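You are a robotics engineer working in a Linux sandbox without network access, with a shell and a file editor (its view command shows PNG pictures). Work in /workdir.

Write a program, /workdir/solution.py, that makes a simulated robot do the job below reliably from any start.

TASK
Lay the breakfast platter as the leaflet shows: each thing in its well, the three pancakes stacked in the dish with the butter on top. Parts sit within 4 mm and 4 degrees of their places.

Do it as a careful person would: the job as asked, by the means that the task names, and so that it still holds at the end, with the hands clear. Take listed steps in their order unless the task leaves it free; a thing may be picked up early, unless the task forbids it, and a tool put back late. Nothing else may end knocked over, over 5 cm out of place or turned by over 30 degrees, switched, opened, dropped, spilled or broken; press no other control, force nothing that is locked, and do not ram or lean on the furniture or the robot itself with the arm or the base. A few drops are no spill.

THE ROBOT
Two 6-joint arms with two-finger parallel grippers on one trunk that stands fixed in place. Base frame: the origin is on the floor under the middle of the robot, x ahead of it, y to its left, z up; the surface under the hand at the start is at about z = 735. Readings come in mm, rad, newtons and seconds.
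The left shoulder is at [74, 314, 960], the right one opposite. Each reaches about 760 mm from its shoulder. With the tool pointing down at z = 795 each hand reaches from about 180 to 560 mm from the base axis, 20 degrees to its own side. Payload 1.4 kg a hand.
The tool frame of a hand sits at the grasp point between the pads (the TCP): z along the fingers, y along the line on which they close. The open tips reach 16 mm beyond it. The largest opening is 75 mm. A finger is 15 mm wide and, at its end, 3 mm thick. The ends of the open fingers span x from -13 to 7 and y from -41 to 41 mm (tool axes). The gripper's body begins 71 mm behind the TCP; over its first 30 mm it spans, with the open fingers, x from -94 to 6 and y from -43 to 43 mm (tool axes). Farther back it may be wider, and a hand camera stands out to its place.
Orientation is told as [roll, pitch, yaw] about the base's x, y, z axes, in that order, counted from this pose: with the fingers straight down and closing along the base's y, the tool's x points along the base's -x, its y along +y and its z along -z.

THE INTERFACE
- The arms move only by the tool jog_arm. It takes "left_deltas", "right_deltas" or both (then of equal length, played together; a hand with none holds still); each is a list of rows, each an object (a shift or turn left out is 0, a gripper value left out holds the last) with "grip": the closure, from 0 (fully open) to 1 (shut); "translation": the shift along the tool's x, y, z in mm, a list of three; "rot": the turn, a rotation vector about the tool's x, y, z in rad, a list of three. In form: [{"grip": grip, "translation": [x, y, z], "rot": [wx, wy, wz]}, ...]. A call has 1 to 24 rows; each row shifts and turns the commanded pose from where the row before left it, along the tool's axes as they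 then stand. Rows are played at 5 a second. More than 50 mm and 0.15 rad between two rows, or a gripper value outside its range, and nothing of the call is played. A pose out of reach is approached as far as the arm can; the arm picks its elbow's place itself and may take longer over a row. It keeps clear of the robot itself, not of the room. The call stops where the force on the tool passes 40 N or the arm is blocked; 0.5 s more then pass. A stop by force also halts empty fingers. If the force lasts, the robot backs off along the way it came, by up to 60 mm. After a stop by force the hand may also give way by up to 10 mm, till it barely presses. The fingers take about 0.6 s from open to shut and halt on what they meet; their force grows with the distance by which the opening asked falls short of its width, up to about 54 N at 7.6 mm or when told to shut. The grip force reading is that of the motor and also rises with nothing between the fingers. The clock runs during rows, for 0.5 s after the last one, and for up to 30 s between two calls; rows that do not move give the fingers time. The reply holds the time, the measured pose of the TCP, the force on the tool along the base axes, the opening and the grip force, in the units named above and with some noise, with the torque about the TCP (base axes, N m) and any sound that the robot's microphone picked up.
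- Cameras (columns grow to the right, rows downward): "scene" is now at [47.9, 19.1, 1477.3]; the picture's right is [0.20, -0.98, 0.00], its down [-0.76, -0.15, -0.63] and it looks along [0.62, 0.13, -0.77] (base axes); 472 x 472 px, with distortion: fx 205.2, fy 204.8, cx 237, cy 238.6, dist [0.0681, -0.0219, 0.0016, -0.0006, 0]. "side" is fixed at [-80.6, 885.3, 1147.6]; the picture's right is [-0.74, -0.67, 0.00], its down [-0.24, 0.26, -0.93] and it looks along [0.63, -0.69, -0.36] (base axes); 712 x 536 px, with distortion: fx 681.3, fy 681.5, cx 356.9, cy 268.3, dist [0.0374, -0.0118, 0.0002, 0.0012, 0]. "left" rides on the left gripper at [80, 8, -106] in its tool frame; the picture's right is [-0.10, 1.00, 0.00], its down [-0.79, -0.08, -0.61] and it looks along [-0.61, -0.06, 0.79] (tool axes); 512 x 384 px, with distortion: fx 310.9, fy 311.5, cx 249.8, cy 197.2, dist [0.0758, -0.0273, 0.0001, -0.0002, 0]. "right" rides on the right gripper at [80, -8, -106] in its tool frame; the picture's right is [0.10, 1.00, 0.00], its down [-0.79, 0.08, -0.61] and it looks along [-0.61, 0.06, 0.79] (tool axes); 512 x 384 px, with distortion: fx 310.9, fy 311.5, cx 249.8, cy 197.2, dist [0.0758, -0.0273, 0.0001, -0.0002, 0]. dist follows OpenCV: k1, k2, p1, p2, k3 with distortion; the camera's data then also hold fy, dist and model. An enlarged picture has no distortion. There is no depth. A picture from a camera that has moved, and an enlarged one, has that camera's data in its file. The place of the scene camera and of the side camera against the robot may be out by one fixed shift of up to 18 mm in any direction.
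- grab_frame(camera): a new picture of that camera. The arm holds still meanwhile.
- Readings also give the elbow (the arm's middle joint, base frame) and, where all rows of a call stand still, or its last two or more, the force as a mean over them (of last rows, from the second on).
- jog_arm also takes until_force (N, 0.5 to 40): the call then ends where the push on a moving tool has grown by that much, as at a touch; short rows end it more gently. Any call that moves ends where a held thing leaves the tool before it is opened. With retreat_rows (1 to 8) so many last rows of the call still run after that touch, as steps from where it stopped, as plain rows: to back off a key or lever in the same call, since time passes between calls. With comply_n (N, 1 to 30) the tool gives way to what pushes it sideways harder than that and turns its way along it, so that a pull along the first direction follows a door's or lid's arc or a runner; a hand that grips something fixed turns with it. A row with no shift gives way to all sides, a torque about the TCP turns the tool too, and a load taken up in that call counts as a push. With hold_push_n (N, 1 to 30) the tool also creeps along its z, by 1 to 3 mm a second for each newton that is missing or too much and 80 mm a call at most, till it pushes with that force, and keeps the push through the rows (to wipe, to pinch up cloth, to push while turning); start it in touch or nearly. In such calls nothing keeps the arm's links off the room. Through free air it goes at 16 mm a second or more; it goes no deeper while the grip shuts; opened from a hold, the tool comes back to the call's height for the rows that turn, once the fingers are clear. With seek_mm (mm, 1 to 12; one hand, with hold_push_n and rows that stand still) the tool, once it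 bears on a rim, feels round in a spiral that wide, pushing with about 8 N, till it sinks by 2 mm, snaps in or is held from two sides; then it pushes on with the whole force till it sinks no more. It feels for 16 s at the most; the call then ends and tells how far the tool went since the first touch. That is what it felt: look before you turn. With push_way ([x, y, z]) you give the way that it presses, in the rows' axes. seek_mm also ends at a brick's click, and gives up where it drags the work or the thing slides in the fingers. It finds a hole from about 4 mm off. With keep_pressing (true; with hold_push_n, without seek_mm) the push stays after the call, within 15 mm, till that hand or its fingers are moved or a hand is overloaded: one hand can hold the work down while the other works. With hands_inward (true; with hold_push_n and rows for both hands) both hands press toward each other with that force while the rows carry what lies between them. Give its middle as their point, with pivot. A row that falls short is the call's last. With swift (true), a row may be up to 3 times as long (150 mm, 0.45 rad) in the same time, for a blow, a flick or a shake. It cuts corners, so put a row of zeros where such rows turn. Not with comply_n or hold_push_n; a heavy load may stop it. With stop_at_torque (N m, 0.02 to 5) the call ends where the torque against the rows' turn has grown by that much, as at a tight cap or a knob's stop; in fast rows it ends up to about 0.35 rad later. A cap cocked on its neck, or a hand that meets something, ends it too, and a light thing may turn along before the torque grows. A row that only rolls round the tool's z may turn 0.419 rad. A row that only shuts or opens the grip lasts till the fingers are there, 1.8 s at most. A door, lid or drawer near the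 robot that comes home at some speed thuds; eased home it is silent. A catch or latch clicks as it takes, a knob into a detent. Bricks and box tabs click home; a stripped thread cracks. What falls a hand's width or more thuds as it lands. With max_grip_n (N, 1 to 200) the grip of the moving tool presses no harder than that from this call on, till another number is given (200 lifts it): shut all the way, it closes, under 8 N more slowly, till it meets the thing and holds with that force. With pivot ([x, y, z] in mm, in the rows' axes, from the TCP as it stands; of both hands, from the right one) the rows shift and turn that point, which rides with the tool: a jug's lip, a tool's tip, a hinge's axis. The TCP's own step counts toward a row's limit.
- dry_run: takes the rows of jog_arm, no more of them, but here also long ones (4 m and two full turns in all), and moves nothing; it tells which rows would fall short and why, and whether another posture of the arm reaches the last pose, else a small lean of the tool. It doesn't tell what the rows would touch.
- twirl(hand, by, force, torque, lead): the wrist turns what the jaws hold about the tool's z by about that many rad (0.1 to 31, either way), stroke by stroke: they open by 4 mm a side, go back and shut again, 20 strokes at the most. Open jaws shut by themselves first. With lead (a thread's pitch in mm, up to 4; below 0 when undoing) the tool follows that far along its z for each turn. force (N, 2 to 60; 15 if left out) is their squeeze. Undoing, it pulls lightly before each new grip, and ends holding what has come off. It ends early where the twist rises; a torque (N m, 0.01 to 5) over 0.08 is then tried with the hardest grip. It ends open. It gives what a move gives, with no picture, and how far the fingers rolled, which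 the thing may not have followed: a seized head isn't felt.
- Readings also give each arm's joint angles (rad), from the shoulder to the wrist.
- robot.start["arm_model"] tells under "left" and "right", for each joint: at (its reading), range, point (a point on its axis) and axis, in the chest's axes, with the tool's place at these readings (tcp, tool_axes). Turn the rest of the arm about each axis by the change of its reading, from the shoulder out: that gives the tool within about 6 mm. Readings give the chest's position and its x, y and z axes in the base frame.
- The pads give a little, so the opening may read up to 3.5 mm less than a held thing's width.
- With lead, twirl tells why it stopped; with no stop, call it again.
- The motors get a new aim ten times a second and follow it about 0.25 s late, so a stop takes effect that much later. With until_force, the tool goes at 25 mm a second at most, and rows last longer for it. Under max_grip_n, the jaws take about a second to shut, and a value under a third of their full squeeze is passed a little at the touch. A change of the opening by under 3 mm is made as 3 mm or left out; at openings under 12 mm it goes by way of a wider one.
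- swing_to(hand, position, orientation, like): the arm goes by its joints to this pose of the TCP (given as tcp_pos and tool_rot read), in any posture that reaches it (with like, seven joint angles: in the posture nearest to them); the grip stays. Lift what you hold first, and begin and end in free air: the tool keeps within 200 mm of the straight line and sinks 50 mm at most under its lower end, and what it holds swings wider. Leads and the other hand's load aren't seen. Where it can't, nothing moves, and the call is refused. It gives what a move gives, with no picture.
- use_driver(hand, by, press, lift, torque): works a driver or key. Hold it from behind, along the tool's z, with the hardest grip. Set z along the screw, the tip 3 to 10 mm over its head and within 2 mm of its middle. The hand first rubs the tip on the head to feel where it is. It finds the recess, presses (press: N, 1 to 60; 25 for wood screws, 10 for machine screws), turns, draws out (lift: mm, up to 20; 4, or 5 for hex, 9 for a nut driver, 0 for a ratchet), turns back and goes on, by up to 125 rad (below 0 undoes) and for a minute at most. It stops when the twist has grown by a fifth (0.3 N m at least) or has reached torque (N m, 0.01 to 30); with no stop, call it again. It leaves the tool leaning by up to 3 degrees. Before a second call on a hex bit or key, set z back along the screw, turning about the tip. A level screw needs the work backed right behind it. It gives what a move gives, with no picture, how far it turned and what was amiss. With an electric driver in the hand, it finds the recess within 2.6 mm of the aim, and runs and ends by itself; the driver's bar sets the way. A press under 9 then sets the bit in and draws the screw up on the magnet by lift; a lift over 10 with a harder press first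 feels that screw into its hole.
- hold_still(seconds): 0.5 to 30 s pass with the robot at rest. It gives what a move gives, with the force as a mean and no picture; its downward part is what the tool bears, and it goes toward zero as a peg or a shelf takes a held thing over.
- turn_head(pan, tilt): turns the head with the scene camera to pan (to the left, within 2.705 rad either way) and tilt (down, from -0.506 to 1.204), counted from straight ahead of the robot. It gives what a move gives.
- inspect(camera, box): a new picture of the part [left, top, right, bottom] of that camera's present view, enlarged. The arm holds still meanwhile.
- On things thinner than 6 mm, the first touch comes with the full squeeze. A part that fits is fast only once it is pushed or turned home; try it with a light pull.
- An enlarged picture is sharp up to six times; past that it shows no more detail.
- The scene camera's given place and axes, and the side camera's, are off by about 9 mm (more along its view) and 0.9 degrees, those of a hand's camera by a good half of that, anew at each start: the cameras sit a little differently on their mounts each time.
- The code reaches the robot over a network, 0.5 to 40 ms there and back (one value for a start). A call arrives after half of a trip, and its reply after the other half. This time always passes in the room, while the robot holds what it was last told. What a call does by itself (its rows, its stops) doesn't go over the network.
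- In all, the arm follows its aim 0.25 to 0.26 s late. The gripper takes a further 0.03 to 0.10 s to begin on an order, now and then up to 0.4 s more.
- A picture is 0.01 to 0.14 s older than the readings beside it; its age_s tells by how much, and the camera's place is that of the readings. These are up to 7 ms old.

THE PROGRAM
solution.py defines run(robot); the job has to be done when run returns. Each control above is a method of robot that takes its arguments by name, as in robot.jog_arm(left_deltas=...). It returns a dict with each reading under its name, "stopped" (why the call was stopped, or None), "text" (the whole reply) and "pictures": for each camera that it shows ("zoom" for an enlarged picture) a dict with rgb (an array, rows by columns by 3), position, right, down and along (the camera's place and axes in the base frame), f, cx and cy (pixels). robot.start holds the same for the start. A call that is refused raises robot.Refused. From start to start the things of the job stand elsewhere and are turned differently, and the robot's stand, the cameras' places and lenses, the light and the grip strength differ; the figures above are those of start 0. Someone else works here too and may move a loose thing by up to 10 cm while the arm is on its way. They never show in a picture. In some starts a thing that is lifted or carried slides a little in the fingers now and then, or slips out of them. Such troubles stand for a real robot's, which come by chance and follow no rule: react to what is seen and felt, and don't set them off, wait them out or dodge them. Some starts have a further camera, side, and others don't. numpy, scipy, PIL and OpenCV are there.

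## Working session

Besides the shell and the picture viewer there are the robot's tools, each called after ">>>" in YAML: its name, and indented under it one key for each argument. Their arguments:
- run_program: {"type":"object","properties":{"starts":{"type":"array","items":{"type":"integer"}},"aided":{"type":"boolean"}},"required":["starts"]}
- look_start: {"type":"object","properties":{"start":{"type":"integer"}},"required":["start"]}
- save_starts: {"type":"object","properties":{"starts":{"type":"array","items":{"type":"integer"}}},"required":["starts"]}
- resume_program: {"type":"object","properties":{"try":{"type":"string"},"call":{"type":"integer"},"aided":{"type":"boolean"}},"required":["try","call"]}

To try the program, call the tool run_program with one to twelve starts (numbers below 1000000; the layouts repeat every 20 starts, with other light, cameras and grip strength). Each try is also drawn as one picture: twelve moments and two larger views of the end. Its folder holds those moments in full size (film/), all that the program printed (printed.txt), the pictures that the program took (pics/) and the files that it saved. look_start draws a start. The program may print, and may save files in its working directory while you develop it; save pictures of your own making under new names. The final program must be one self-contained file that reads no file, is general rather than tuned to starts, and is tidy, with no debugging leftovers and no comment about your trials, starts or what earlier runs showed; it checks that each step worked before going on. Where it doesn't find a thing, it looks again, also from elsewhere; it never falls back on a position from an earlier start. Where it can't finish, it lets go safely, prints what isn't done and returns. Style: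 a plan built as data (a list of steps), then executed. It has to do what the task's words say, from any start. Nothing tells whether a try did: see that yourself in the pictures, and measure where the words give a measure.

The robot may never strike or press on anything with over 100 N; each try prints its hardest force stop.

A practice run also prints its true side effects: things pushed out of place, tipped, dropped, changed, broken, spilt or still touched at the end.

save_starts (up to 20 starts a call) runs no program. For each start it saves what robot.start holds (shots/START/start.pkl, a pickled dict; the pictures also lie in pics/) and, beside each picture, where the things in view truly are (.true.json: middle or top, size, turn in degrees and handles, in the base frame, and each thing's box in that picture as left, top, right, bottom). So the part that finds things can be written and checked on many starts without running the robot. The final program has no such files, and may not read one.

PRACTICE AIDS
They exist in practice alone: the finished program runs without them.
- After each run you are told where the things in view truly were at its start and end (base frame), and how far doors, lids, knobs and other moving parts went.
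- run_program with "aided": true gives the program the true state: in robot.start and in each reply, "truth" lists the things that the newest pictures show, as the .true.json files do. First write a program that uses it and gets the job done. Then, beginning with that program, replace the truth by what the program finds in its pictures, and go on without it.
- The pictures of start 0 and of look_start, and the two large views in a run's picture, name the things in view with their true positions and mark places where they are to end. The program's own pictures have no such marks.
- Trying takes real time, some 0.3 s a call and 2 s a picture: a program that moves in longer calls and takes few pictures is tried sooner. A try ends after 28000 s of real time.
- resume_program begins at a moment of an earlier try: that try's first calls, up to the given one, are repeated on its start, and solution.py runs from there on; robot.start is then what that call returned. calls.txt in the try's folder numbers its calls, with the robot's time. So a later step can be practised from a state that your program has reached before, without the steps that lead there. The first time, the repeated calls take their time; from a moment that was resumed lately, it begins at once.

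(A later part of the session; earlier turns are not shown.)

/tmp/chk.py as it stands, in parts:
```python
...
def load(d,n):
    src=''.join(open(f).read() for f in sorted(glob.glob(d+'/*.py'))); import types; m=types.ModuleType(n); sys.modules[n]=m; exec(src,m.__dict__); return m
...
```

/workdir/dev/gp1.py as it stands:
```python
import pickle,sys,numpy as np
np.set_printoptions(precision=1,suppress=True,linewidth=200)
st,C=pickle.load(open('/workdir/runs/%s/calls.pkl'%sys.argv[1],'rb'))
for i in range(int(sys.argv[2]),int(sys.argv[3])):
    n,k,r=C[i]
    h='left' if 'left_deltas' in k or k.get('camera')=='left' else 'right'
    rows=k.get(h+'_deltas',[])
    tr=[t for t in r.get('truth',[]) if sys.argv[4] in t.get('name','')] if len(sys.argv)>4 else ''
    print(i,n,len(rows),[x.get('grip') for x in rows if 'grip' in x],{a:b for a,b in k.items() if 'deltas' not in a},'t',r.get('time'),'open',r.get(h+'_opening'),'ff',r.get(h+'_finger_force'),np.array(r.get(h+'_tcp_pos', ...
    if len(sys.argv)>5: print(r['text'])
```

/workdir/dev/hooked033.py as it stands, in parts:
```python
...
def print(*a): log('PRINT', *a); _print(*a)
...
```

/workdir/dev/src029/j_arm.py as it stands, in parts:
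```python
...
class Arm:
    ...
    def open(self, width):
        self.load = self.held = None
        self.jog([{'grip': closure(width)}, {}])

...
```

```bash
cd /workdir; for s in 106 82 86 93 94 97; do echo "== $s"; grep -E "pinch|PRINT" runs/043_start$s/log.txt | awk '/pinch/{printf "%s %s>%s/%s; ", $1,$3,$4,$5} /PRINT/{printf "<%s %s %s %s> ", $3,$4,$5,$6}'; echo; done | cut -c1-1500
```

```text
== 106
[79] 20.90>20.70/4.80; [101] 20.90>20.20/8.40; [122] 20.90>20.70/4.00; [148] 20.90>20.20/8.00; [169] 20.90>21.20/1.70; [189] 20.90>20.70/4.60; [211] 20.90>20.20/7.80; [231] 20.90>20.90/3.90; [250] 20.90>20.70/4.00; [270] 20.90>20.20/8.30; [288] 20.90>21.20/2.20; [311] 20.90>20.70/4.00; [337] 20.90>20.20/7.80; [363] 20.90>21.20/2.30; [382] 20.90>21.20/2.30; [401] 20.90>21.20/1.80; [425] 20.90>21.20/2.10; [445] 20.90>20.70/4.20; <The platter is laid.> 
== 82
[77] 20.90>20.90/4.70; [95] 20.90>20.90/5.00; [115] 20.90>20.60/5.00; [134] 20.90>20.40/8.70; [154] 20.90>21.40/1.70; [172] 20.90>21.40/1.70; [190] 20.90>21.40/1.90; [209] 20.90>20.90/4.50; [228] 20.90>20.60/5.10; [246] 20.90>20.40/8.60; [269] 20.90>20.90/4.90; [288] 20.90>20.40/7.70; [306] 20.90>20.90/4.60; [325] 20.90>20.40/7.50; [344] 20.90>20.90/4.70; [362] 20.90>20.40/7.90; [380] 20.90>20.90/4.20; [401] 20.90>20.40/8.10; <The platter is laid.> 
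== 86
[76] 20.90>20.30/7.50; [97] 20.90>20.90/3.70; [116] 20.90>20.60/5.00; [138] 20.90>20.30/8.30; [161] 20.90>20.00/8.70; [183] 20.90>20.30/7.80; [201] 20.90>20.90/3.50; [223] 20.90>20.90/4.00; [244] 20.90>20.30/7.90; [271] 20.90>21.50/0.00; [274] 20.70>20.30/0.10; [277] 19.50>20.30/0.10; [280] 19.50>18.30/0.10; [283] 17.50>17.40/0.00; [286] 16.60>17.40/0.00; [289] 16.60>15.90/3.00; <the fingers did not> [301] 20.90>20.90/3.40; <dish: the butter cannot> [329] 20.90>20.90/5.00; <dish: the butter cannot> [362] 20.90>20.30/7.70; [385] 20.90>20.60/0.10; [388] 19.80>19.40/0.10; [391] 18.60>19.40/0.20; [394] 18.60>17.40/0.10; [397] 16.60>16.50/0.20; [400] 15.70>15.10/9.00; <the fingers did not> <no way to move> <no way to move> <no way to move> <no way to move> <The platter is laid.> 
== 93
[76] 20.90>20.40/8.10; [102] 20.90>20.70/4.70; [125] 20.90>20.70/4.90; [141] 20.90>20.40/7.80; <the left arm stopped:> [176] 20.90>20.70/5.60; [193] 20.90>21.10/3.50; [212] 20.90>20.40/9.00; [232] 20.90>20.70/5.10; [252] 20.90>20.40/8.10; [269] 20.90>20.70/4.80; [293] 20.90>20.70/4.70; [314] 20.90>20.40/9.00; [333] 20.90>20.70/4.90; [352] 20.90>20.40/8.00; [370] 20.90>20.40/8.60; [393] 20.90>20.40/8.80; [411] 20.90>21.10/4.10; <The platter is laid.> 
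== 94
[76] 20.90>20.90/4.50; [96] 20.90>20.20/8.80; [118] 20.90>20.90/4.60; [137] 20.90>20.30/8.20; [158] 20.90>20.90/3.80; [176] 20.90>20.50/0.10; [179] 19.70>19.40/0.00; [182] 18.60>17.50/0.10; [185] 16.70>15.80/2.50; <the fingers did not> <no way to move> <no way to move> <no way to move> <no way to move> <no way to move> <no way to move> <no way to move> <no way to move> <no way to move> <no way to move> <no way to move> <no way to move> <The platter is laid.> 
== 97
[78] 20.90>20.40/7.30; [96] 20.90>21.40/1.40; [99] 20.60>21.10/3.50; [119] 20.90>20.70/4.30; [139] 20.90>20.70/4.30; [161] 20.90>20.40/8.20; [179] 20.90>20.20/8.20; [196] 20.90>21.40/1.80; [218] 20.90>20.70/4.30; [239] 20.90>20.40/7.70; [265] 20.90>20.90/4.00; [288] 20.90>20.40/7.80; [307] 20.90>20.90/4.00; [326] 20.90>20.70/4.60; [347] 20.90>20.40/7.50; [371] 20.90>21.40/2.00; [391] 20.90>20.70/4.10; [414] 20.90>20.40/7.70; [436] 20.90>20.90/4.30; <The platter is laid.> 
```

```bash
cd /workdir/dev; python gp1.py 043_start86 266 275 | cut -c1-200; echo; python gp1.py 043_start86 381 387 | cut -c1-200; echo; python gp1.py 043_start94 172 178 | cut -c1-200; python - <<'E'
import pickle,collections,numpy as np
for s in (106,82,86,93,94,97):
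    st,C=pickle.load(open('/workdir/runs/043_start%d/calls.pkl'%s,'rb'))
    out=[]
    for i,(n,k,r) in enumerate(C):
        if k.get('max_grip_n')==7:
            j=i-1
            while 'time' not in C[j][2]: j-=1
            h='left' if 'left_deltas' in k else 'right'
            out.append('%.1f:%.1f/%.1f'%(C[j][2][h+'_opening'],r['time']-C[j][2]['time'],C[i+1][2]['time']-r['time']))
    print(s,' '.join(out))
E
```

```text
266 jog_arm 5 [] {} t 526.6 open 44.9 ff 0.0 [452.5 292.2 759.1] [ 0.1  0.7 -1.8] None 
267 jog_arm 5 [] {} t 528.1 open 44.9 ff 0.1 [456.3 291.9 766.5] [ 0.   1.2 -0.4] None 
268 jog_arm 5 [] {} t 529.6 open 44.9 ff 0.0 [453.9 292.3 761.6] [0.1 0.3 0. ] None 
269 jog_arm 2 [0.7213333333333334] {'max_grip_n': 7} t 532.3 open 21.5 ff 0.1 [454.  292.2 761.7] [0.3 0.9 0.1] None 
270 jog_arm 1 [] {} t 533.0 open 21.5 ff 0.0 [454.  292.2 761.7] [ 0.9  0.4 -1.1] None 
271 jog_arm 2 [0.5960000000000001] {} t 533.9 open 30.4 ff 0.0 [454.1 292.1 761.7] [0.9 0.1 0.6] None 
272 jog_arm 2 [0.724] {'max_grip_n': 7} t 535.2 open 20.3 ff 0.1 [454.1 292.  761.8] [ 0.6  0.4 -0.6] None 
273 jog_arm 1 [] {} t 535.9 open 20.3 ff 0.1 [454.1 292.  761.8] [0.6 0.3 0.4] None 
274 jog_arm 2 [0.5986666666666667] {} t 537.1 open 30.4 ff 0.0 [454.1 291.9 761.8] [ 0.4  0.5 -1.1] None 

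381 jog_arm 5 [] {} t 740.0 open 29.9 ff 0.0 [458.5 302.4 757.2] [ 0.6 -1.  -0.1] None 
382 jog_arm 5 [] {} t 741.5 open 29.9 ff 0.0 [456.6 301.8 757.2] [-0.9 -1.6  0.4] None 
383 jog_arm 2 [0.7213333333333334] {'max_grip_n': 7} t 743.3 open 20.6 ff 0.0 [456.7 302.  757.3] [-1.5 -1.4  0.5] None 
384 jog_arm 1 [] {} t 744.0 open 20.6 ff 0.1 [456.8 302.  757.4] [-1.6 -0.7  0.7] None 
385 jog_arm 2 [0.6080000000000001] {} t 745.2 open 29.6 ff 0.0 [456.8 302.  757.4] [-1.2 -0.9  0.4] None 
386 jog_arm 2 [0.736] {'max_grip_n': 7} t 746.5 open 19.4 ff 0.1 [456.9 302.1 757.4] [-0.7 -1.8  0.4] None 

172 jog_arm 6 [] {} t 369.3 open 44.8 ff 0.1 [212.6 259.4 764.4] [-2.6  1.6  1.2] None 
173 jog_arm 5 [] {} t 370.8 open 44.8 ff 0.1 [213.3 260.1 761.2] [-0.8  0.2 -0.7] None 
174 jog_arm 2 [0.7213333333333334] {'max_grip_n': 7} t 373.5 open 20.5 ff 0.1 [213.3 259.7 761.4] [-1.   0.2 -0.4] None 
175 jog_arm 1 [] {} t 374.2 open 20.5 ff 0.1 [213.4 259.7 761.4] [ 0.1  0.1 -0.4] None 
176 jog_arm 2 [0.6093333333333334] {} t 375.4 open 29.5 ff 0.2 [213.4 259.7 761.4] [ 0.2  0.2 -1.8] None 
177 jog_arm 2 [0.7373333333333334] {'max_grip_n': 7} t 376.7 open 19.4 ff 0.0 [213.5 259.7 761.4] [-0.4  0.5 -0.5] None 
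106 44.0:2.1/0.8 43.9:2.1/0.8 45.1:2.3/0.8 43.7:2.2/0.7 45.1:2.2/0.7 45.1:2.3/0.8 43.7:2.2/0.7 45.2:2.4/0.7 43.9:2.1/0.8 43.9:2.2/0.7 45.1:2.3/0.7 45.2:2.4/0.7 43.9:2.2/0.7 45.1:2.2/0.7 45.1:2.1/0.8 45.1:2.4/0.7 45.1:2.4/0.7 45.1:2.3/0.8
82 43.9:2.1/0.7 43.7:2.1/0.7 43.7:2.1/0.7 43.7:2.1/0.7 45.1:2.3/0.7 45.1:2.1/0.7 45.1:2.3/0.7 45.1:2.3/0.7 43.7:2.2/0.7 43.7:2.1/0.7 45.1:2.3/0.7 43.7:2.1/0.7 43.9:2.1/0.7 43.9:2.1/0.7 45.1:2.3/0.7 43.7:2.1/0.7 45.1:2.2/0.8 43.7:2.1/0.7
86 44.1:2.5/0.7 45.2:2.3/0.7 43.8:2.1/0.7 43.8:2.2/0.7 45.2:2.1/0.7 44.9:2.1/0.8 45.5:2.3/0.7 45.2:2.3/0.7 43.8:2.1/0.7 44.9:2.7/0.7 30.4:1.3/0.7 30.4:1.3/0.7 31.3:1.5/0.7 27.3:1.3/0.7 27.3:1.3/0.7 28.4:1.6/0.7 45.5:2.4/0.7 44.9:2.4/0.7 43.8:2.1/0.7 29.9:1.8/0.7 29.6:1.3/0.7 29.6:1.3/0.7 30.4:1.5/0.7 26.4:1.3/0.7 26.7:1.3/0.7
93 44.0:2.6/0.7 39.2:2.0/0.7 44.0:2.2/0.7 44.0:2.1/0.7 45.1:2.4/1.1 45.1:2.3/0.8 44.0:2.2/0.7 45.1:2.1/0.7 45.1:2.3/0.7 44.0:2.1/0.8 45.1:2.3/0.7 44.0:2.2/0.7 44.0:2.2/0.7 45.1:2.4/0.7 44.0:2.5/0.8 43.7:2.1/0.8 45.1:2.4/0.7 45.1:2.3/0.8
94 43.9:2.1/0.7 44.8:2.2/0.7 43.9:2.1/0.7 43.9:2.1/0.7 45.2:2.4/0.7 44.8:2.7/0.7 29.5:1.3/0.7 29.5:1.4/0.7 28.4:1.5/0.8
97 44.0:2.6/0.7 45.1:2.1/0.7 30.4:1.4/0.7 45.1:2.3/0.8 43.9:2.2/0.7 43.9:2.2/0.7 45.2:2.3/0.7 45.1:2.4/0.7 45.1:2.3/0.8 43.9:2.1/0.7 45.1:2.4/0.7 43.9:2.1/0.8 45.1:2.3/0.7 43.9:2.1/0.8 43.9:2.1/0.7 45.1:2.4/0.7 45.1:2.4/0.7 43.9:2.1/0.7 45.1:2.3/0.7
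```

```bash
cd /workdir; ls dev dev/src; wc -l dev/src/*.py; cat dev/build.sh; diff <(cat dev/clean033.py) <(cd dev; cat src/*.py | grep -v '^\s*log(') | head -150
```

```text
dev:
a9.py
a9b.py
aims.py
anch_017_1.pkl
anch_017_18.pkl
anch_017_2.pkl
anch_017_3.pkl
bm1.py
brief.py
build.sh
cal.py
cal20.pkl
cam.py
clean031.py
clean033.py
clear.py
cmp.py
col.pkl
cu1.py
cu2.py
cu3.py
data.py
di1.py
drop.py
drop2.py
dset.py
ed.py
eg7.py
ends.py
exp1.py
exp10.py
exp11.py
exp2.py
exp3.py
exp4.py
exp5.py
exp6.py
exp7.py
exp8.py
exp9.py
exp_body.py
f1.py
f2.py
f3.py
f4.py
f5.py
f6.py
f7.py
fitbody.py
fitbody2.py
fitplay.py
fr.py
fr2.py
fr3.py
g1.py
g2.py
gp1.py
gp2.py
gr1.py
grips.pkl
gs1.py
gv.py
gw.py
gx.py
gy.py
gz.py
harness.py
he1.py
he2.py
he3.py
he4.py
he5.py
he6.py
hook.py
hooked033.py
judge.py
kin.py
load.py
mem1.py
mkanch.py
models20.pkl
mv1.py
nw1.py
op2.py
op3.py
p1.py
p2.py
p3.py
par.sh
ph1.py
plat.py
po1.py
poses14.pkl
r7.sh
refposes.pkl
replay.py
resnap.py
ro1.py
ro2.py
ro3.py
ro4.py
same.py
sc1.py
sc2.py
sc3.py
se1.py
seq.py
show.py
shuttle.py
side17.pkl
sl1.py
smoke.py
snap.py
sol.py
sp1.py
sp2.py
sp3.py
sp4.py
sp5.py
src
src029
src031
t1.py
t10.py
t11.py
t2.py
t3.py
t4.py
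t44.py
t44b.py
t44c.py
t47.py
t49.py
t5.py
t55.py
t55b.py
t6.py
t7.py
t8.py
t9.py
tools_list.py
track.py
truth.py
v1.py
v2.py
v3.py
v4.py
v5.py
v6.py
v7.py
vis.py
wy1.py

dev/src:
a_geometry.py
b_shapes.py
c_parts.py
d_vision.py
e_platter.py
f_kinematics.py
g_world.py
h_hand.py
i_planner.py
j_arm.py
k_plan.py
l_job.py
   119 dev/src/a_geometry.py
    78 dev/src/b_shapes.py
    82 dev/src/c_parts.py
   200 dev/src/d_vision.py
   101 dev/src/e_platter.py
   117 dev/src/f_kinematics.py
   503 dev/src/g_world.py
   125 dev/src/h_hand.py
   267 dev/src/i_planner.py
   242 dev/src/j_arm.py
    41 dev/src/k_plan.py
   578 dev/src/l_job.py
  2453 total
#!/bin/bash
# usage: build.sh [extra.py]  -> dev/sol.py (library, with log calls) and solution.py (clean when no extras are given)
cd /workdir/dev; (cat src/*.py; echo; echo 'def log(*a): pass') > sol.py
if [ $# -gt 0 ]; then cat sol.py "$@" > ../solution.py; else cat src/*.py | grep -v '^ *log(' | python -c "
import sys,re
s=sys.stdin.read()
s=re.sub(r'\n+(# -{20,})', r'\n\n\n\1', s, flags=0).replace('Rotation\n\n\n# ---','Rotation\n\n# ---')
s=re.sub(r'\n{4,}', '\n\n\n', s).rstrip('\n')+'\n'
sys.stdout.write(s)" > ../solution.py; fi
277a278
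> CRUSHABLE = ('butter',)                                             # soft food that does not spring back
581d581
< 
699d698
< 
1302c1301
<     'butter': (3, 4, [Spot(22.2, 8, 3, pitches=STEEP), Spot(22.2, 12, 7, cost=1, pitches=STEEP),
---
>     'butter': (7, 4, [Spot(22.2, 8, 3, pitches=STEEP), Spot(22.2, 12, 7, cost=1, pitches=STEEP),
1325a1325
> 
1589a1590
> 
1802a1804,1816
>     def pinch(self, width, force):
>         """Close on a thing that one step too many of the fingers would crush: just past its width, anew if they stop short."""
>         aim = width - 1.3
>         for attempt in range(9):
>             self.jog([{'grip': closure(aim)}, {}], max_grip_n=force)
>             self.jog([{}])
>             self.load_width = self.opening
>             if self.reply[self.hand + '_finger_force'] > 1.5:
>                 return
>             aim = min(aim, self.opening - .8)
>             self.open_to(aim + 9.6 + attempt % 3)
>         raise Trouble('the fingers find nothing to hold')
> 
2207c2221,2224
<         arm.shut(GRASPS[thing.kind].force)
---
>         if thing.kind in CRUSHABLE:
>             arm.pinch(move.width, GRASPS[thing.kind].force)
>         else:
>             arm.shut(GRASPS[thing.kind].force)
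```

```bash
cd /workdir; cat dev/src/j_arm.py; cat dev/src/h_hand.py
```

```text
# ---------------------------------------------------------------- moving an arm

FRICTION = np.array([.007, .0055, .012, .0135, .015, .0145])    # how far a moving joint trails its aim,
BURDEN = np.array([0, .0024, 0, 0, 0, 0])                       # how much more for each N m that it bears,
TAUT = np.array([.6, 0, 0, .25, .6, .6])                        # and the share of this that takes up its play at rest
RELUCTANCE = np.array([1.5, 1.2, 2., 1., .6, .7])               # against using each joint for a small correction
JOINT_SETS = np.array(list(product((0, 1), repeat=6)))
LIFTER = np.eye(6)[1]                                           # the joint that raises and lowers the whole arm


def reading(reply, hand):
    return pose(Rotation.from_euler('xyz', reply[hand + '_tool_rot']).as_matrix() @ DOWN, reply[hand + '_tcp_pos'])


def within(across, along, degrees):
    """A leeway for a twist: level and vertical shifts in mm, and turns."""
    return np.array([across, across, along] + [degrees * DEG] * 3)


def closure(opening):
    return float(np.clip(1 - opening / FULL_OPENING, 0, 1))


class Arm:
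    """One arm. All poses that it takes and gives are true poses in the world's frame."""

    def __init__(self, robot, hand):
        self.robot, self.hand = robot, hand
        self.command = reading(robot.start, hand)
        self.model = ArmModel(hand, inverse(self.command) @ View(robot.start['pictures'][hand], hand).told)
        self.offset = np.eye(4)         # a correction of the model that holds near the present pose
        self.in_step = True             # whether `command` is known to be the robot's own
        self.parked = False
        self.sag = np.zeros(6)          # how far the joints would rest from their aims if there were no friction
        self.way = np.zeros(6)          # the way in which each joint last moved
        self.load = self.held = None    # the thing in the hand, and its pose in the tool's frame
        self.load_width = 0.
        self.note(robot.start)

    def note(self, reply):
        self.reply, self.opening = reply, reply[self.hand + '_opening']
        self.joints = joints_for(self.hand, reading(reply, self.hand))[0]

    @property
    def aim(self):
        return joints_for(self.hand, self.command)[0]

    @property
    def q(self):
        """The joint readings, less the twist that the motors' effort puts into them."""
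        return self.joints + self.model.bend(self.joints, self.aim - self.joints) - self.model.bend(self.joints)

    @property
    def tool(self):
        return self.offset @ self.model.tool(self.joints, self.aim - self.joints)

    def near(self, T, angle, distance):
        return angle_between(self.tool, T) < angle and np.linalg.norm((T - self.tool)[:2, 3]) < distance

    # -- talking to the robot

    def jog(self, rows, **options):
        """Play rows; tell whether they were all in reach."""
        self.parked = False
        self.note(self.robot.jog_arm(**{self.hand + '_deltas': rows}, **options))
        stopped, text = self.reply['stopped'], self.reply['text']
        if self.load is not None and (self.opening < self.load_width / 2 - 2 or 'left the tool' in text):
            self.load.pose = self.tool @ self.held
            self.load.lose()
            self.load = self.held = None
            stopped = stopped or 'it lost its load'
        if self.reply['stopped'] or 'out of reach' in text:
            self.command, self.in_step = reading(self.reply, self.hand), bool(self.reply['stopped'])
            self.get_in_step()
        if stopped or 'leant on' in text:
            raise Trouble(f'the {self.hand} arm stopped: {stopped or "it touched something"}')
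        return 'out of reach' not in text

    def get_in_step(self):
        """Give the robot a fresh command, as its own is unknown after a row that fell short."""
        if not self.in_step:
            T = forward(self.hand, self.joints + self.sag)
            try:
                self.note(self.robot.swing_to(
                    hand=self.hand, position=T[:3, 3].tolist(), like=self.reply[self.hand + '_joint angles'],
                    orientation=Rotation.from_matrix(T[:3, :3] @ DOWN).as_euler('xyz').tolist()))
                self.command, self.in_step = T, True
            except self.robot.Refused:
                pass

    def play(self, aims, grip=None):
        """Give the motors one aim after another, a row for each unless the step is too long for one."""
        aims, reached = list(aims), True
        while aims:
            rows = []
            while aims and len(rows) < 24:
                step, change = inverse(self.command) @ forward(self.hand, aims[0]), aims[0] - self.aim
                size = max(np.linalg.norm(step[:3, 3]) / 40, np.linalg.norm(turn_of(step)) / .12, np.abs(change).max() / .2)
                parts = int(size) + 1
                T = forward(self.hand, self.aim + change / parts if parts > 1 else aims.pop(0))
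                step, self.command = inverse(self.command) @ T, T
                rows.append({'translation': step[:3, 3].tolist(), 'rot': turn_of(step).tolist()})
            if grip is not None:
                rows[0]['grip'], grip = grip, None
            reached = self.jog(rows)
        return reached

    # -- allowing for friction

    def lead(self, q, way):
        """How far the aims have to lead joints at q to move each one its way, or to leave it be."""
        return self.sag + np.where(way, way, TAUT * self.way) * (FRICTION + BURDEN * np.abs(gravity_torque(self.hand, q)))

    def drive(self, path, ways, grip=None):
        """Move the joints along a path, then ease off until friction holds them; tell whether it was all in reach."""
        aims = [q + self.lead(q, way) for q, way in zip(path, ways)]
        self.way = np.where(ways[-1], ways[-1], self.way)
        reached = self.play(aims + aims[-1:] * 2 + [path[-1] + self.lead(path[-1], np.zeros(6))], grip)
        self.get_in_step()
        return reached

    def learn_sag(self, change):
        self.sag = np.clip(self.sag + change, -.06, .06)

    def follow(self, legs, pace=30., grip=None):
        """Go along legs of tool poses, at about `pace` mm a row."""
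        path, ways = [self.q], [np.zeros(6)]
        for leg in legs:
            q = self.model.readings_for(inverse(self.offset) @ leg)
            length = np.maximum(np.linalg.norm(np.diff(leg[:, :3, 3], axis=0), axis=1), 270 * np.abs(np.diff(q, axis=0)).max(1))
            run = np.r_[0, np.cumsum(length)]
            if run[-1] < 1:
                continue
            at = np.linspace(0, run[-1], int(run[-1] / pace) + 2)
            q = np.stack([np.interp(at, run, column) for column in q.T], 1)
            for here, step in zip(q, np.gradient(q, axis=0)):
                path.append(here)
                ways.append(np.where(np.abs(step) > .0015, np.sign(step), ways[-1]))
        if self.drive(path[1:] or path, ways[1:] or ways, grip):
            self.learn_sag(.6 * (path[-1] - self.q) * np.abs(ways[-1]))

    def travel(self, T, room, opening=None, margin=16):
        """Go to a pose by way of free air, opening the fingers to a given width on the way."""
        self.offset = np.eye(4)
        load = None if self.load is None else apply(self.held, self.load.shape.points[:200])
        legs = way_over(self.model, room, self.tool, within_reach(self.model, T), max(self.opening, opening or 0), load, margin)
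        self.follow(legs, 36 if load is None else 28, None if opening is None else closure(opening))

    def go_straight(self, T, grip=None):
        start = self.tool
        step = twist_between(start, T, start[:3, 3])
        path = np.array([twisted(start, s * step, start[:3, 3]) for s in np.linspace(0, 1, 6)])
        self.follow([within_reach(self.model, path)], 10, grip)

    def rise(self, by):
        self.go_straight(shifted(self.tool, by * way_out(self.tool)))

    def miss(self, T, point):
        return twist_between(self.tool, T, apply(self.tool, point))

    def jacobian(self, point):
        """How each joint moves and turns a point in the tool's frame."""
        tool, pivots, axes = chain(self.hand, self.q)
        return np.c_[np.cross(axes, apply(tool, point) - pivots), axes].T

    def correction(self, T, point, leeway, reluctance):
        """Joint steps toward T. No joint goes just where it is told, so as few are used as will do."""
        J, miss = self.jacobian(point) / leeway[:, None], self.miss(T, point) / leeway
        used = J.T * JOINT_SETS[..., None]
        steps = np.linalg.solve(used @ used.transpose(0, 2, 1) + 200 * np.eye(6), used @ miss[:, None])[..., 0]
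        return steps[(((miss - steps @ J.T) ** 2 + 200 * steps ** 2).sum(1) + JOINT_SETS @ reluctance).argmin()]

    def settle(self, T, point, leeway, tries, hover=None):
        """Edge the tool toward T until a point in the tool's frame is near enough; return what that point still lacks.

        With `hover`, a least and a greatest height, stay that far short of T, so that the lifting joint alone can do the rest.
        """
        for attempt in range(tries + 1):
            step = self.correction(T, point, leeway * (1 + attempt / 14), RELUCTANCE - (3 * LIFTER if hover else 0))
            lack, lift = self.miss(T, point)[:3], self.jacobian(point)[:3, 1]
            if hover:
                lack -= lift * lack[2] / lift[2]
                step[1] = 0 if hover[0] < -lift[2] * step[1] < hover[1] else step[1] + np.mean(hover) / lift[2]
            goal, way = self.q + step, np.sign(step)
            if attempt == tries or not step.any() or not self.drive([goal] * 2, [way] * 2):
                break
            stuck = (goal - self.q) * way > np.abs(step) - .0012
            self.learn_sag(.5 * (goal - self.q) * np.abs(way) + .3 * stuck * (self.lead(goal, way) - self.sag) * np.abs(way))
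        log('settle', attempt, bool(hover), self.miss(T, point)[2])
        return lack

    def set_down(self, T, point):
        """Go the last few mm down to T, pressing gently on whatever comes first; return what the point still lacks."""
        lack = self.miss(T, point)[:3]
        for extra in (1.5, 3.5, 5):
            before, step = lack[2], LIFTER * (lack[2] - extra) / self.jacobian(point)[2, 1]
            self.drive([self.q + share * step for share in (.1, .4, .7, 1)], [LIFTER] * 4)
            lack = self.miss(T, point)[:3]
            if lack[2] > -1.2 or (extra > 1.5 and lack[2] < before + 1):
                break
        return lack

    # -- fingers and camera

    def shut(self, force):
        """Close the fingers until they stand still."""
        self.jog([{'grip': 1.}, {}], max_grip_n=force)
        for _ in range(4):
            before = self.opening
            self.jog([{}])
            if before - self.opening < .6:
                break
        self.load_width = self.opening

    def pinch(self, width, force):
        """Close on a thing that one step too many of the fingers would crush: just past its width, anew if they stop short."""
        aim = width - 1.3
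        for attempt in range(9):
            self.jog([{'grip': closure(aim)}, {}], max_grip_n=force)
            self.jog([{}])
            self.load_width = self.opening
            log('pinch', aim, self.opening, self.reply[self.hand + '_finger_force'])
            if self.reply[self.hand + '_finger_force'] > 1.5:
                return
            aim = min(aim, self.opening - .8)
            self.open_to(aim + 9.6 + attempt % 3)
        raise Trouble('the fingers find nothing to hold')

    def open_to(self, width):
        self.load = self.held = None
        self.jog([{'grip': closure(width)}, {}])

    def look(self):
        view = View(self.robot.grab_frame(camera=self.hand)['pictures'][self.hand], self.hand)
        view.pose = self.tool @ self.model.mount()
        view.blockers = [apply(self.tool, hand_triangles(self.opening))]
        view.slack = .3
        if self.load is not None:
            self.load.pose = self.tool @ self.held
        return view


# ---------------------------------------------------------------- the hand's shape and its grasps

FULL_OPENING = 75.
# Sections through a finger, in tool axes: z, front edge x, back edge x, thickness.
FINGER = np.array([(16, 7, -6, 3), (6, 7.5, -14, 4.5), (-5, 8, -23, 6), (-15, 8.5, -32, 8), (-25, 9, -42, 12),
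                   (-33, 9.5, -54, 15.5), (-41, 10, -68, 19), (-47, 10.5, -93, 22), (-62, 11, -94, 23)])
FINGER_POINTS = np.array([(x, y, z) for z, front, back, thick in FINGER
                          for x in np.linspace(back, front, int((front - back) / (7 + thick / 2)) + 2)
                          for y in ((0, thick) if z > 10 or x in (back, front) else (thick,))])
BODY_POINTS = np.array([(x, y, -66) for x in np.linspace(-96, 8, 6) for y in np.linspace(-43, 43, 5)]
                       + [(x, y, z) for x in (-100, 6) for y in (-43, -14, 14, 43) for z in (-82, -102)]
                       + [(x, 0, -111) for x in (20, 40, 60)]
                       + [(x, y, z) for x, z in ((71, -113), (88, -99), (103, -117)) for y in (-20, 0, 20)], float)
OUTERMOST = np.vstack([BODY_POINTS[[0, 4, 25, 29]], BODY_POINTS[30:46], BODY_POINTS[-9:], [(0, 0, 0)]])
MOTOR_RADIUS = 42.


def finger_points(T, opening):
    """Points on the fingers, for any array of tool poses and openings."""
    half = np.asarray(opening)[..., None, None] / 2 * T[..., None, :3, 1]
    return np.concatenate([apply(T, FINGER_POINTS) + half, apply(T, FINGER_POINTS * (1, -1, 1)) - half], -2)


def motor_centres(hand, q, T):
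    """The middles of the three wrist motors, for any array of joint angles and their tool poses."""
    azimuth, pitch = -SIDES[hand] * q[..., 0], q[..., 1:4].sum(-1, keepdims=True) - np.pi / 2
    radial = np.stack([np.cos(azimuth), np.sin(azimuth), 0 * azimuth], -1)
    wrist = T[..., :3, 3] - T[..., :3, :3] @ WRIST_TO_TCP
    return np.stack([wrist, wrist + 72 * (radial * np.sin(pitch) + UP * np.cos(pitch)),
                     wrist - 74 * (radial * np.cos(pitch) - UP * np.sin(pitch))], -2)


def trunk_gap(hand, q):
    """How far a hand at these joint readings stays from where the robot halts it for its own trunk's sake."""
    T = forward(hand, q)
    points, motors = apply(T, OUTERMOST), motor_centres(hand, q, T)

    def from_slab(p):
        return np.linalg.norm(np.maximum(np.abs(p - (27, 0, 835)) - (128, 440, 30), 0), axis=-1).min(-1)

    def from_column(p):
        d = np.abs(p - shoulder(hand) + 30 * UP)
        return np.linalg.norm(np.maximum(d - 65 * UP, 0), axis=-1).min(-1)
    return np.minimum.reduce([from_slab(points) - 16, from_slab(motors) - 62,
                              from_column(points) - 66, from_column(motors) - 130])


def hand_triangles(opening):
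    """What hides things from the hand's own camera, slightly enlarged."""
    def skin(sections):
        rings = np.array([[(x0, y0, z), (x1, y0, z), (x1, y1, z), (x0, y1, z)] for z, x0, x1, y0, y1 in sections])
        a, b = rings[:-1], rings[1:]
        a2, b2 = np.roll(a, 1, 1), np.roll(b, 1, 1)
        return np.stack([a, a2, b, a2, b2, b], 2).reshape(-1, 3, 3)
    finger = skin([(z + 2, back - 1, front + 1, opening / 2 - 1 - z / 40, opening / 2 + thick + 2)
                   for z, front, back, thick in FINGER[[0, 3, 7, 8]]])
    faces = np.vstack([finger, finger * (1, -1, 1), skin([(z, -94, 10, -66, 66) for z in (-59, -100)])])
    return np.vstack([faces, faces[:, ::-1]])


@dataclass
class Spot:
    """Where the pads meet a thing that stands as it is meant to; heights count from its bottom."""
    width: float
    height: float
    tips: float = 0.            # the least height of the fingertips
    x: float = 0.
    y: float = 0.
    yaw: float = 0.             # degrees
    lean: float = 0.            # degrees
    depth: float = 8.           # how far the tips reach past the spot
    cost: float = 0.
    pitches: range = range(-140, 141, 7)    # degrees about the line on which the fingers close


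class Grasps:
    """The tool's poses in a thing's frame: [variant that the thing's symmetry makes equal, type of grasp]."""

    def __init__(self, kind, force, symmetry, spots, frame=np.eye(3)):
        bottom = (SHAPES[kind].vertices @ frame)[:, 2].min()
        poses, rows = [], []
        for spot in spots:
            for pitch in spot.pitches:
                R = rot_x(spot.lean * DEG) @ rot_z(spot.yaw * DEG) @ rot_y(pitch * DEG) @ DOWN
                drop = max(-R[2] @ (x, 0, spot.depth) for x in FINGER[0, 1:3])
                at = np.array([spot.x, spot.y, bottom + max(spot.height, spot.tips + drop)])
                poses.append(pose(frame) @ pose(R, at - (FINGER[0, 0] - spot.depth) * R[:, 2]))
                rows.append((spot.width, spot.cost))
        self.poses = np.array([pose(rot_z(a)) for a in around(symmetry)])[:, None] @ np.array(poses)
        self.force, (self.width, self.cost) = force, np.array(rows).T


STEEP = range(-48, 49, 4)
CUTLERY_SPOTS = [Spot(19.2, tips + 3.5, tips, x, yaw=yaw, cost=cost + shallow, pitches=STEEP) for yaw in (0, 180)
                 for x, cost in ((3.5, .5), (-10, .1), (-25, 0), (-45, .5), (-67, 1)) for tips, shallow in ((5.5, 0), (7.5, 1))]
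CUTLERY_SPOTS += [Spot(4.9, 7, 3, x, yaw=yaw, depth=4, pitches=pitches)        # by the neck, where room is scarce
                  for yaw, x, pitches in ((0, 19.5, range(-28, 1, 4)), (180, 22, range(-28, -11, 4)))]
GRASPS = {kind: Grasps(kind, *rest) for kind, rest in {      # force, symmetry, spots
    'dish': (200, 36, [Spot(3.6, 20, 12.5, x, 63.6, yaw, lean=-6, pitches=STEEP[::2]) for x, yaw in ((-3.4, 0), (3.4, 180))]),
    'pancake': (3, 36, [Spot(56, 13, 4), Spot(56, 17, 8, cost=.7)]),
    'butter': (7, 4, [Spot(22.2, 8, 3, pitches=STEEP), Spot(22.2, 12, 7, cost=1, pitches=STEEP),
                      Spot(22.2, 7.6, -20, depth=6, cost=2)]),
    'egg cup': (30, 36, [Spot(42, 35, depth=11)]),
    'egg': (10, 36, [Spot(42.6, 24), Spot(42.6, 24, depth=4, cost=1.5)]
            + [Spot(54, 27, lean=lean, cost=2, pitches=range(1)) for lean in (-90, 90)]),
    'cruet': (30, 36, [Spot(41.6, 32), Spot(41.6, 42, cost=.5)]),
    'pot': (30, 36, [Spot(46, 20, 9), Spot(46, 30, cost=.5)]),
    'lid': (30, 36, [Spot(14.6, 22, 14)]),
    'cup': (30, 1, [Spot(58, 38, yaw=side + yaw, cost=abs(yaw) / 60) for side in (0, 180) for yaw in range(-30, 31, 10)]
            + [Spot(58, 38, yaw=side + yaw, cost=5, pitches=pitches)        # for when it has fallen and rests on its handle
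               for side, pitches in ((0, range(-119, -27, 7)), (180, range(28, 120, 7))) for yaw in (-56, 56)]),
    'napkin': (12, 1, [Spot(32, 16, 8.5, x, yaw=yaw, cost=abs(x) / 45, pitches=STEEP) for yaw in (0, 180) for x in (0, -28, 28)],
               rot_y(-np.pi / 2)),
    'fork': (30, 1, CUTLERY_SPOTS),
    'spoon': (30, 1, CUTLERY_SPOTS),
}.items()}


def symmetries(kind, steps):
    """Turns about a thing's own axis that make no difference to the job."""
    count = len(GRASPS[kind].poses)
    return pose(rot_z(around(steps if count > 4 else count)))
```

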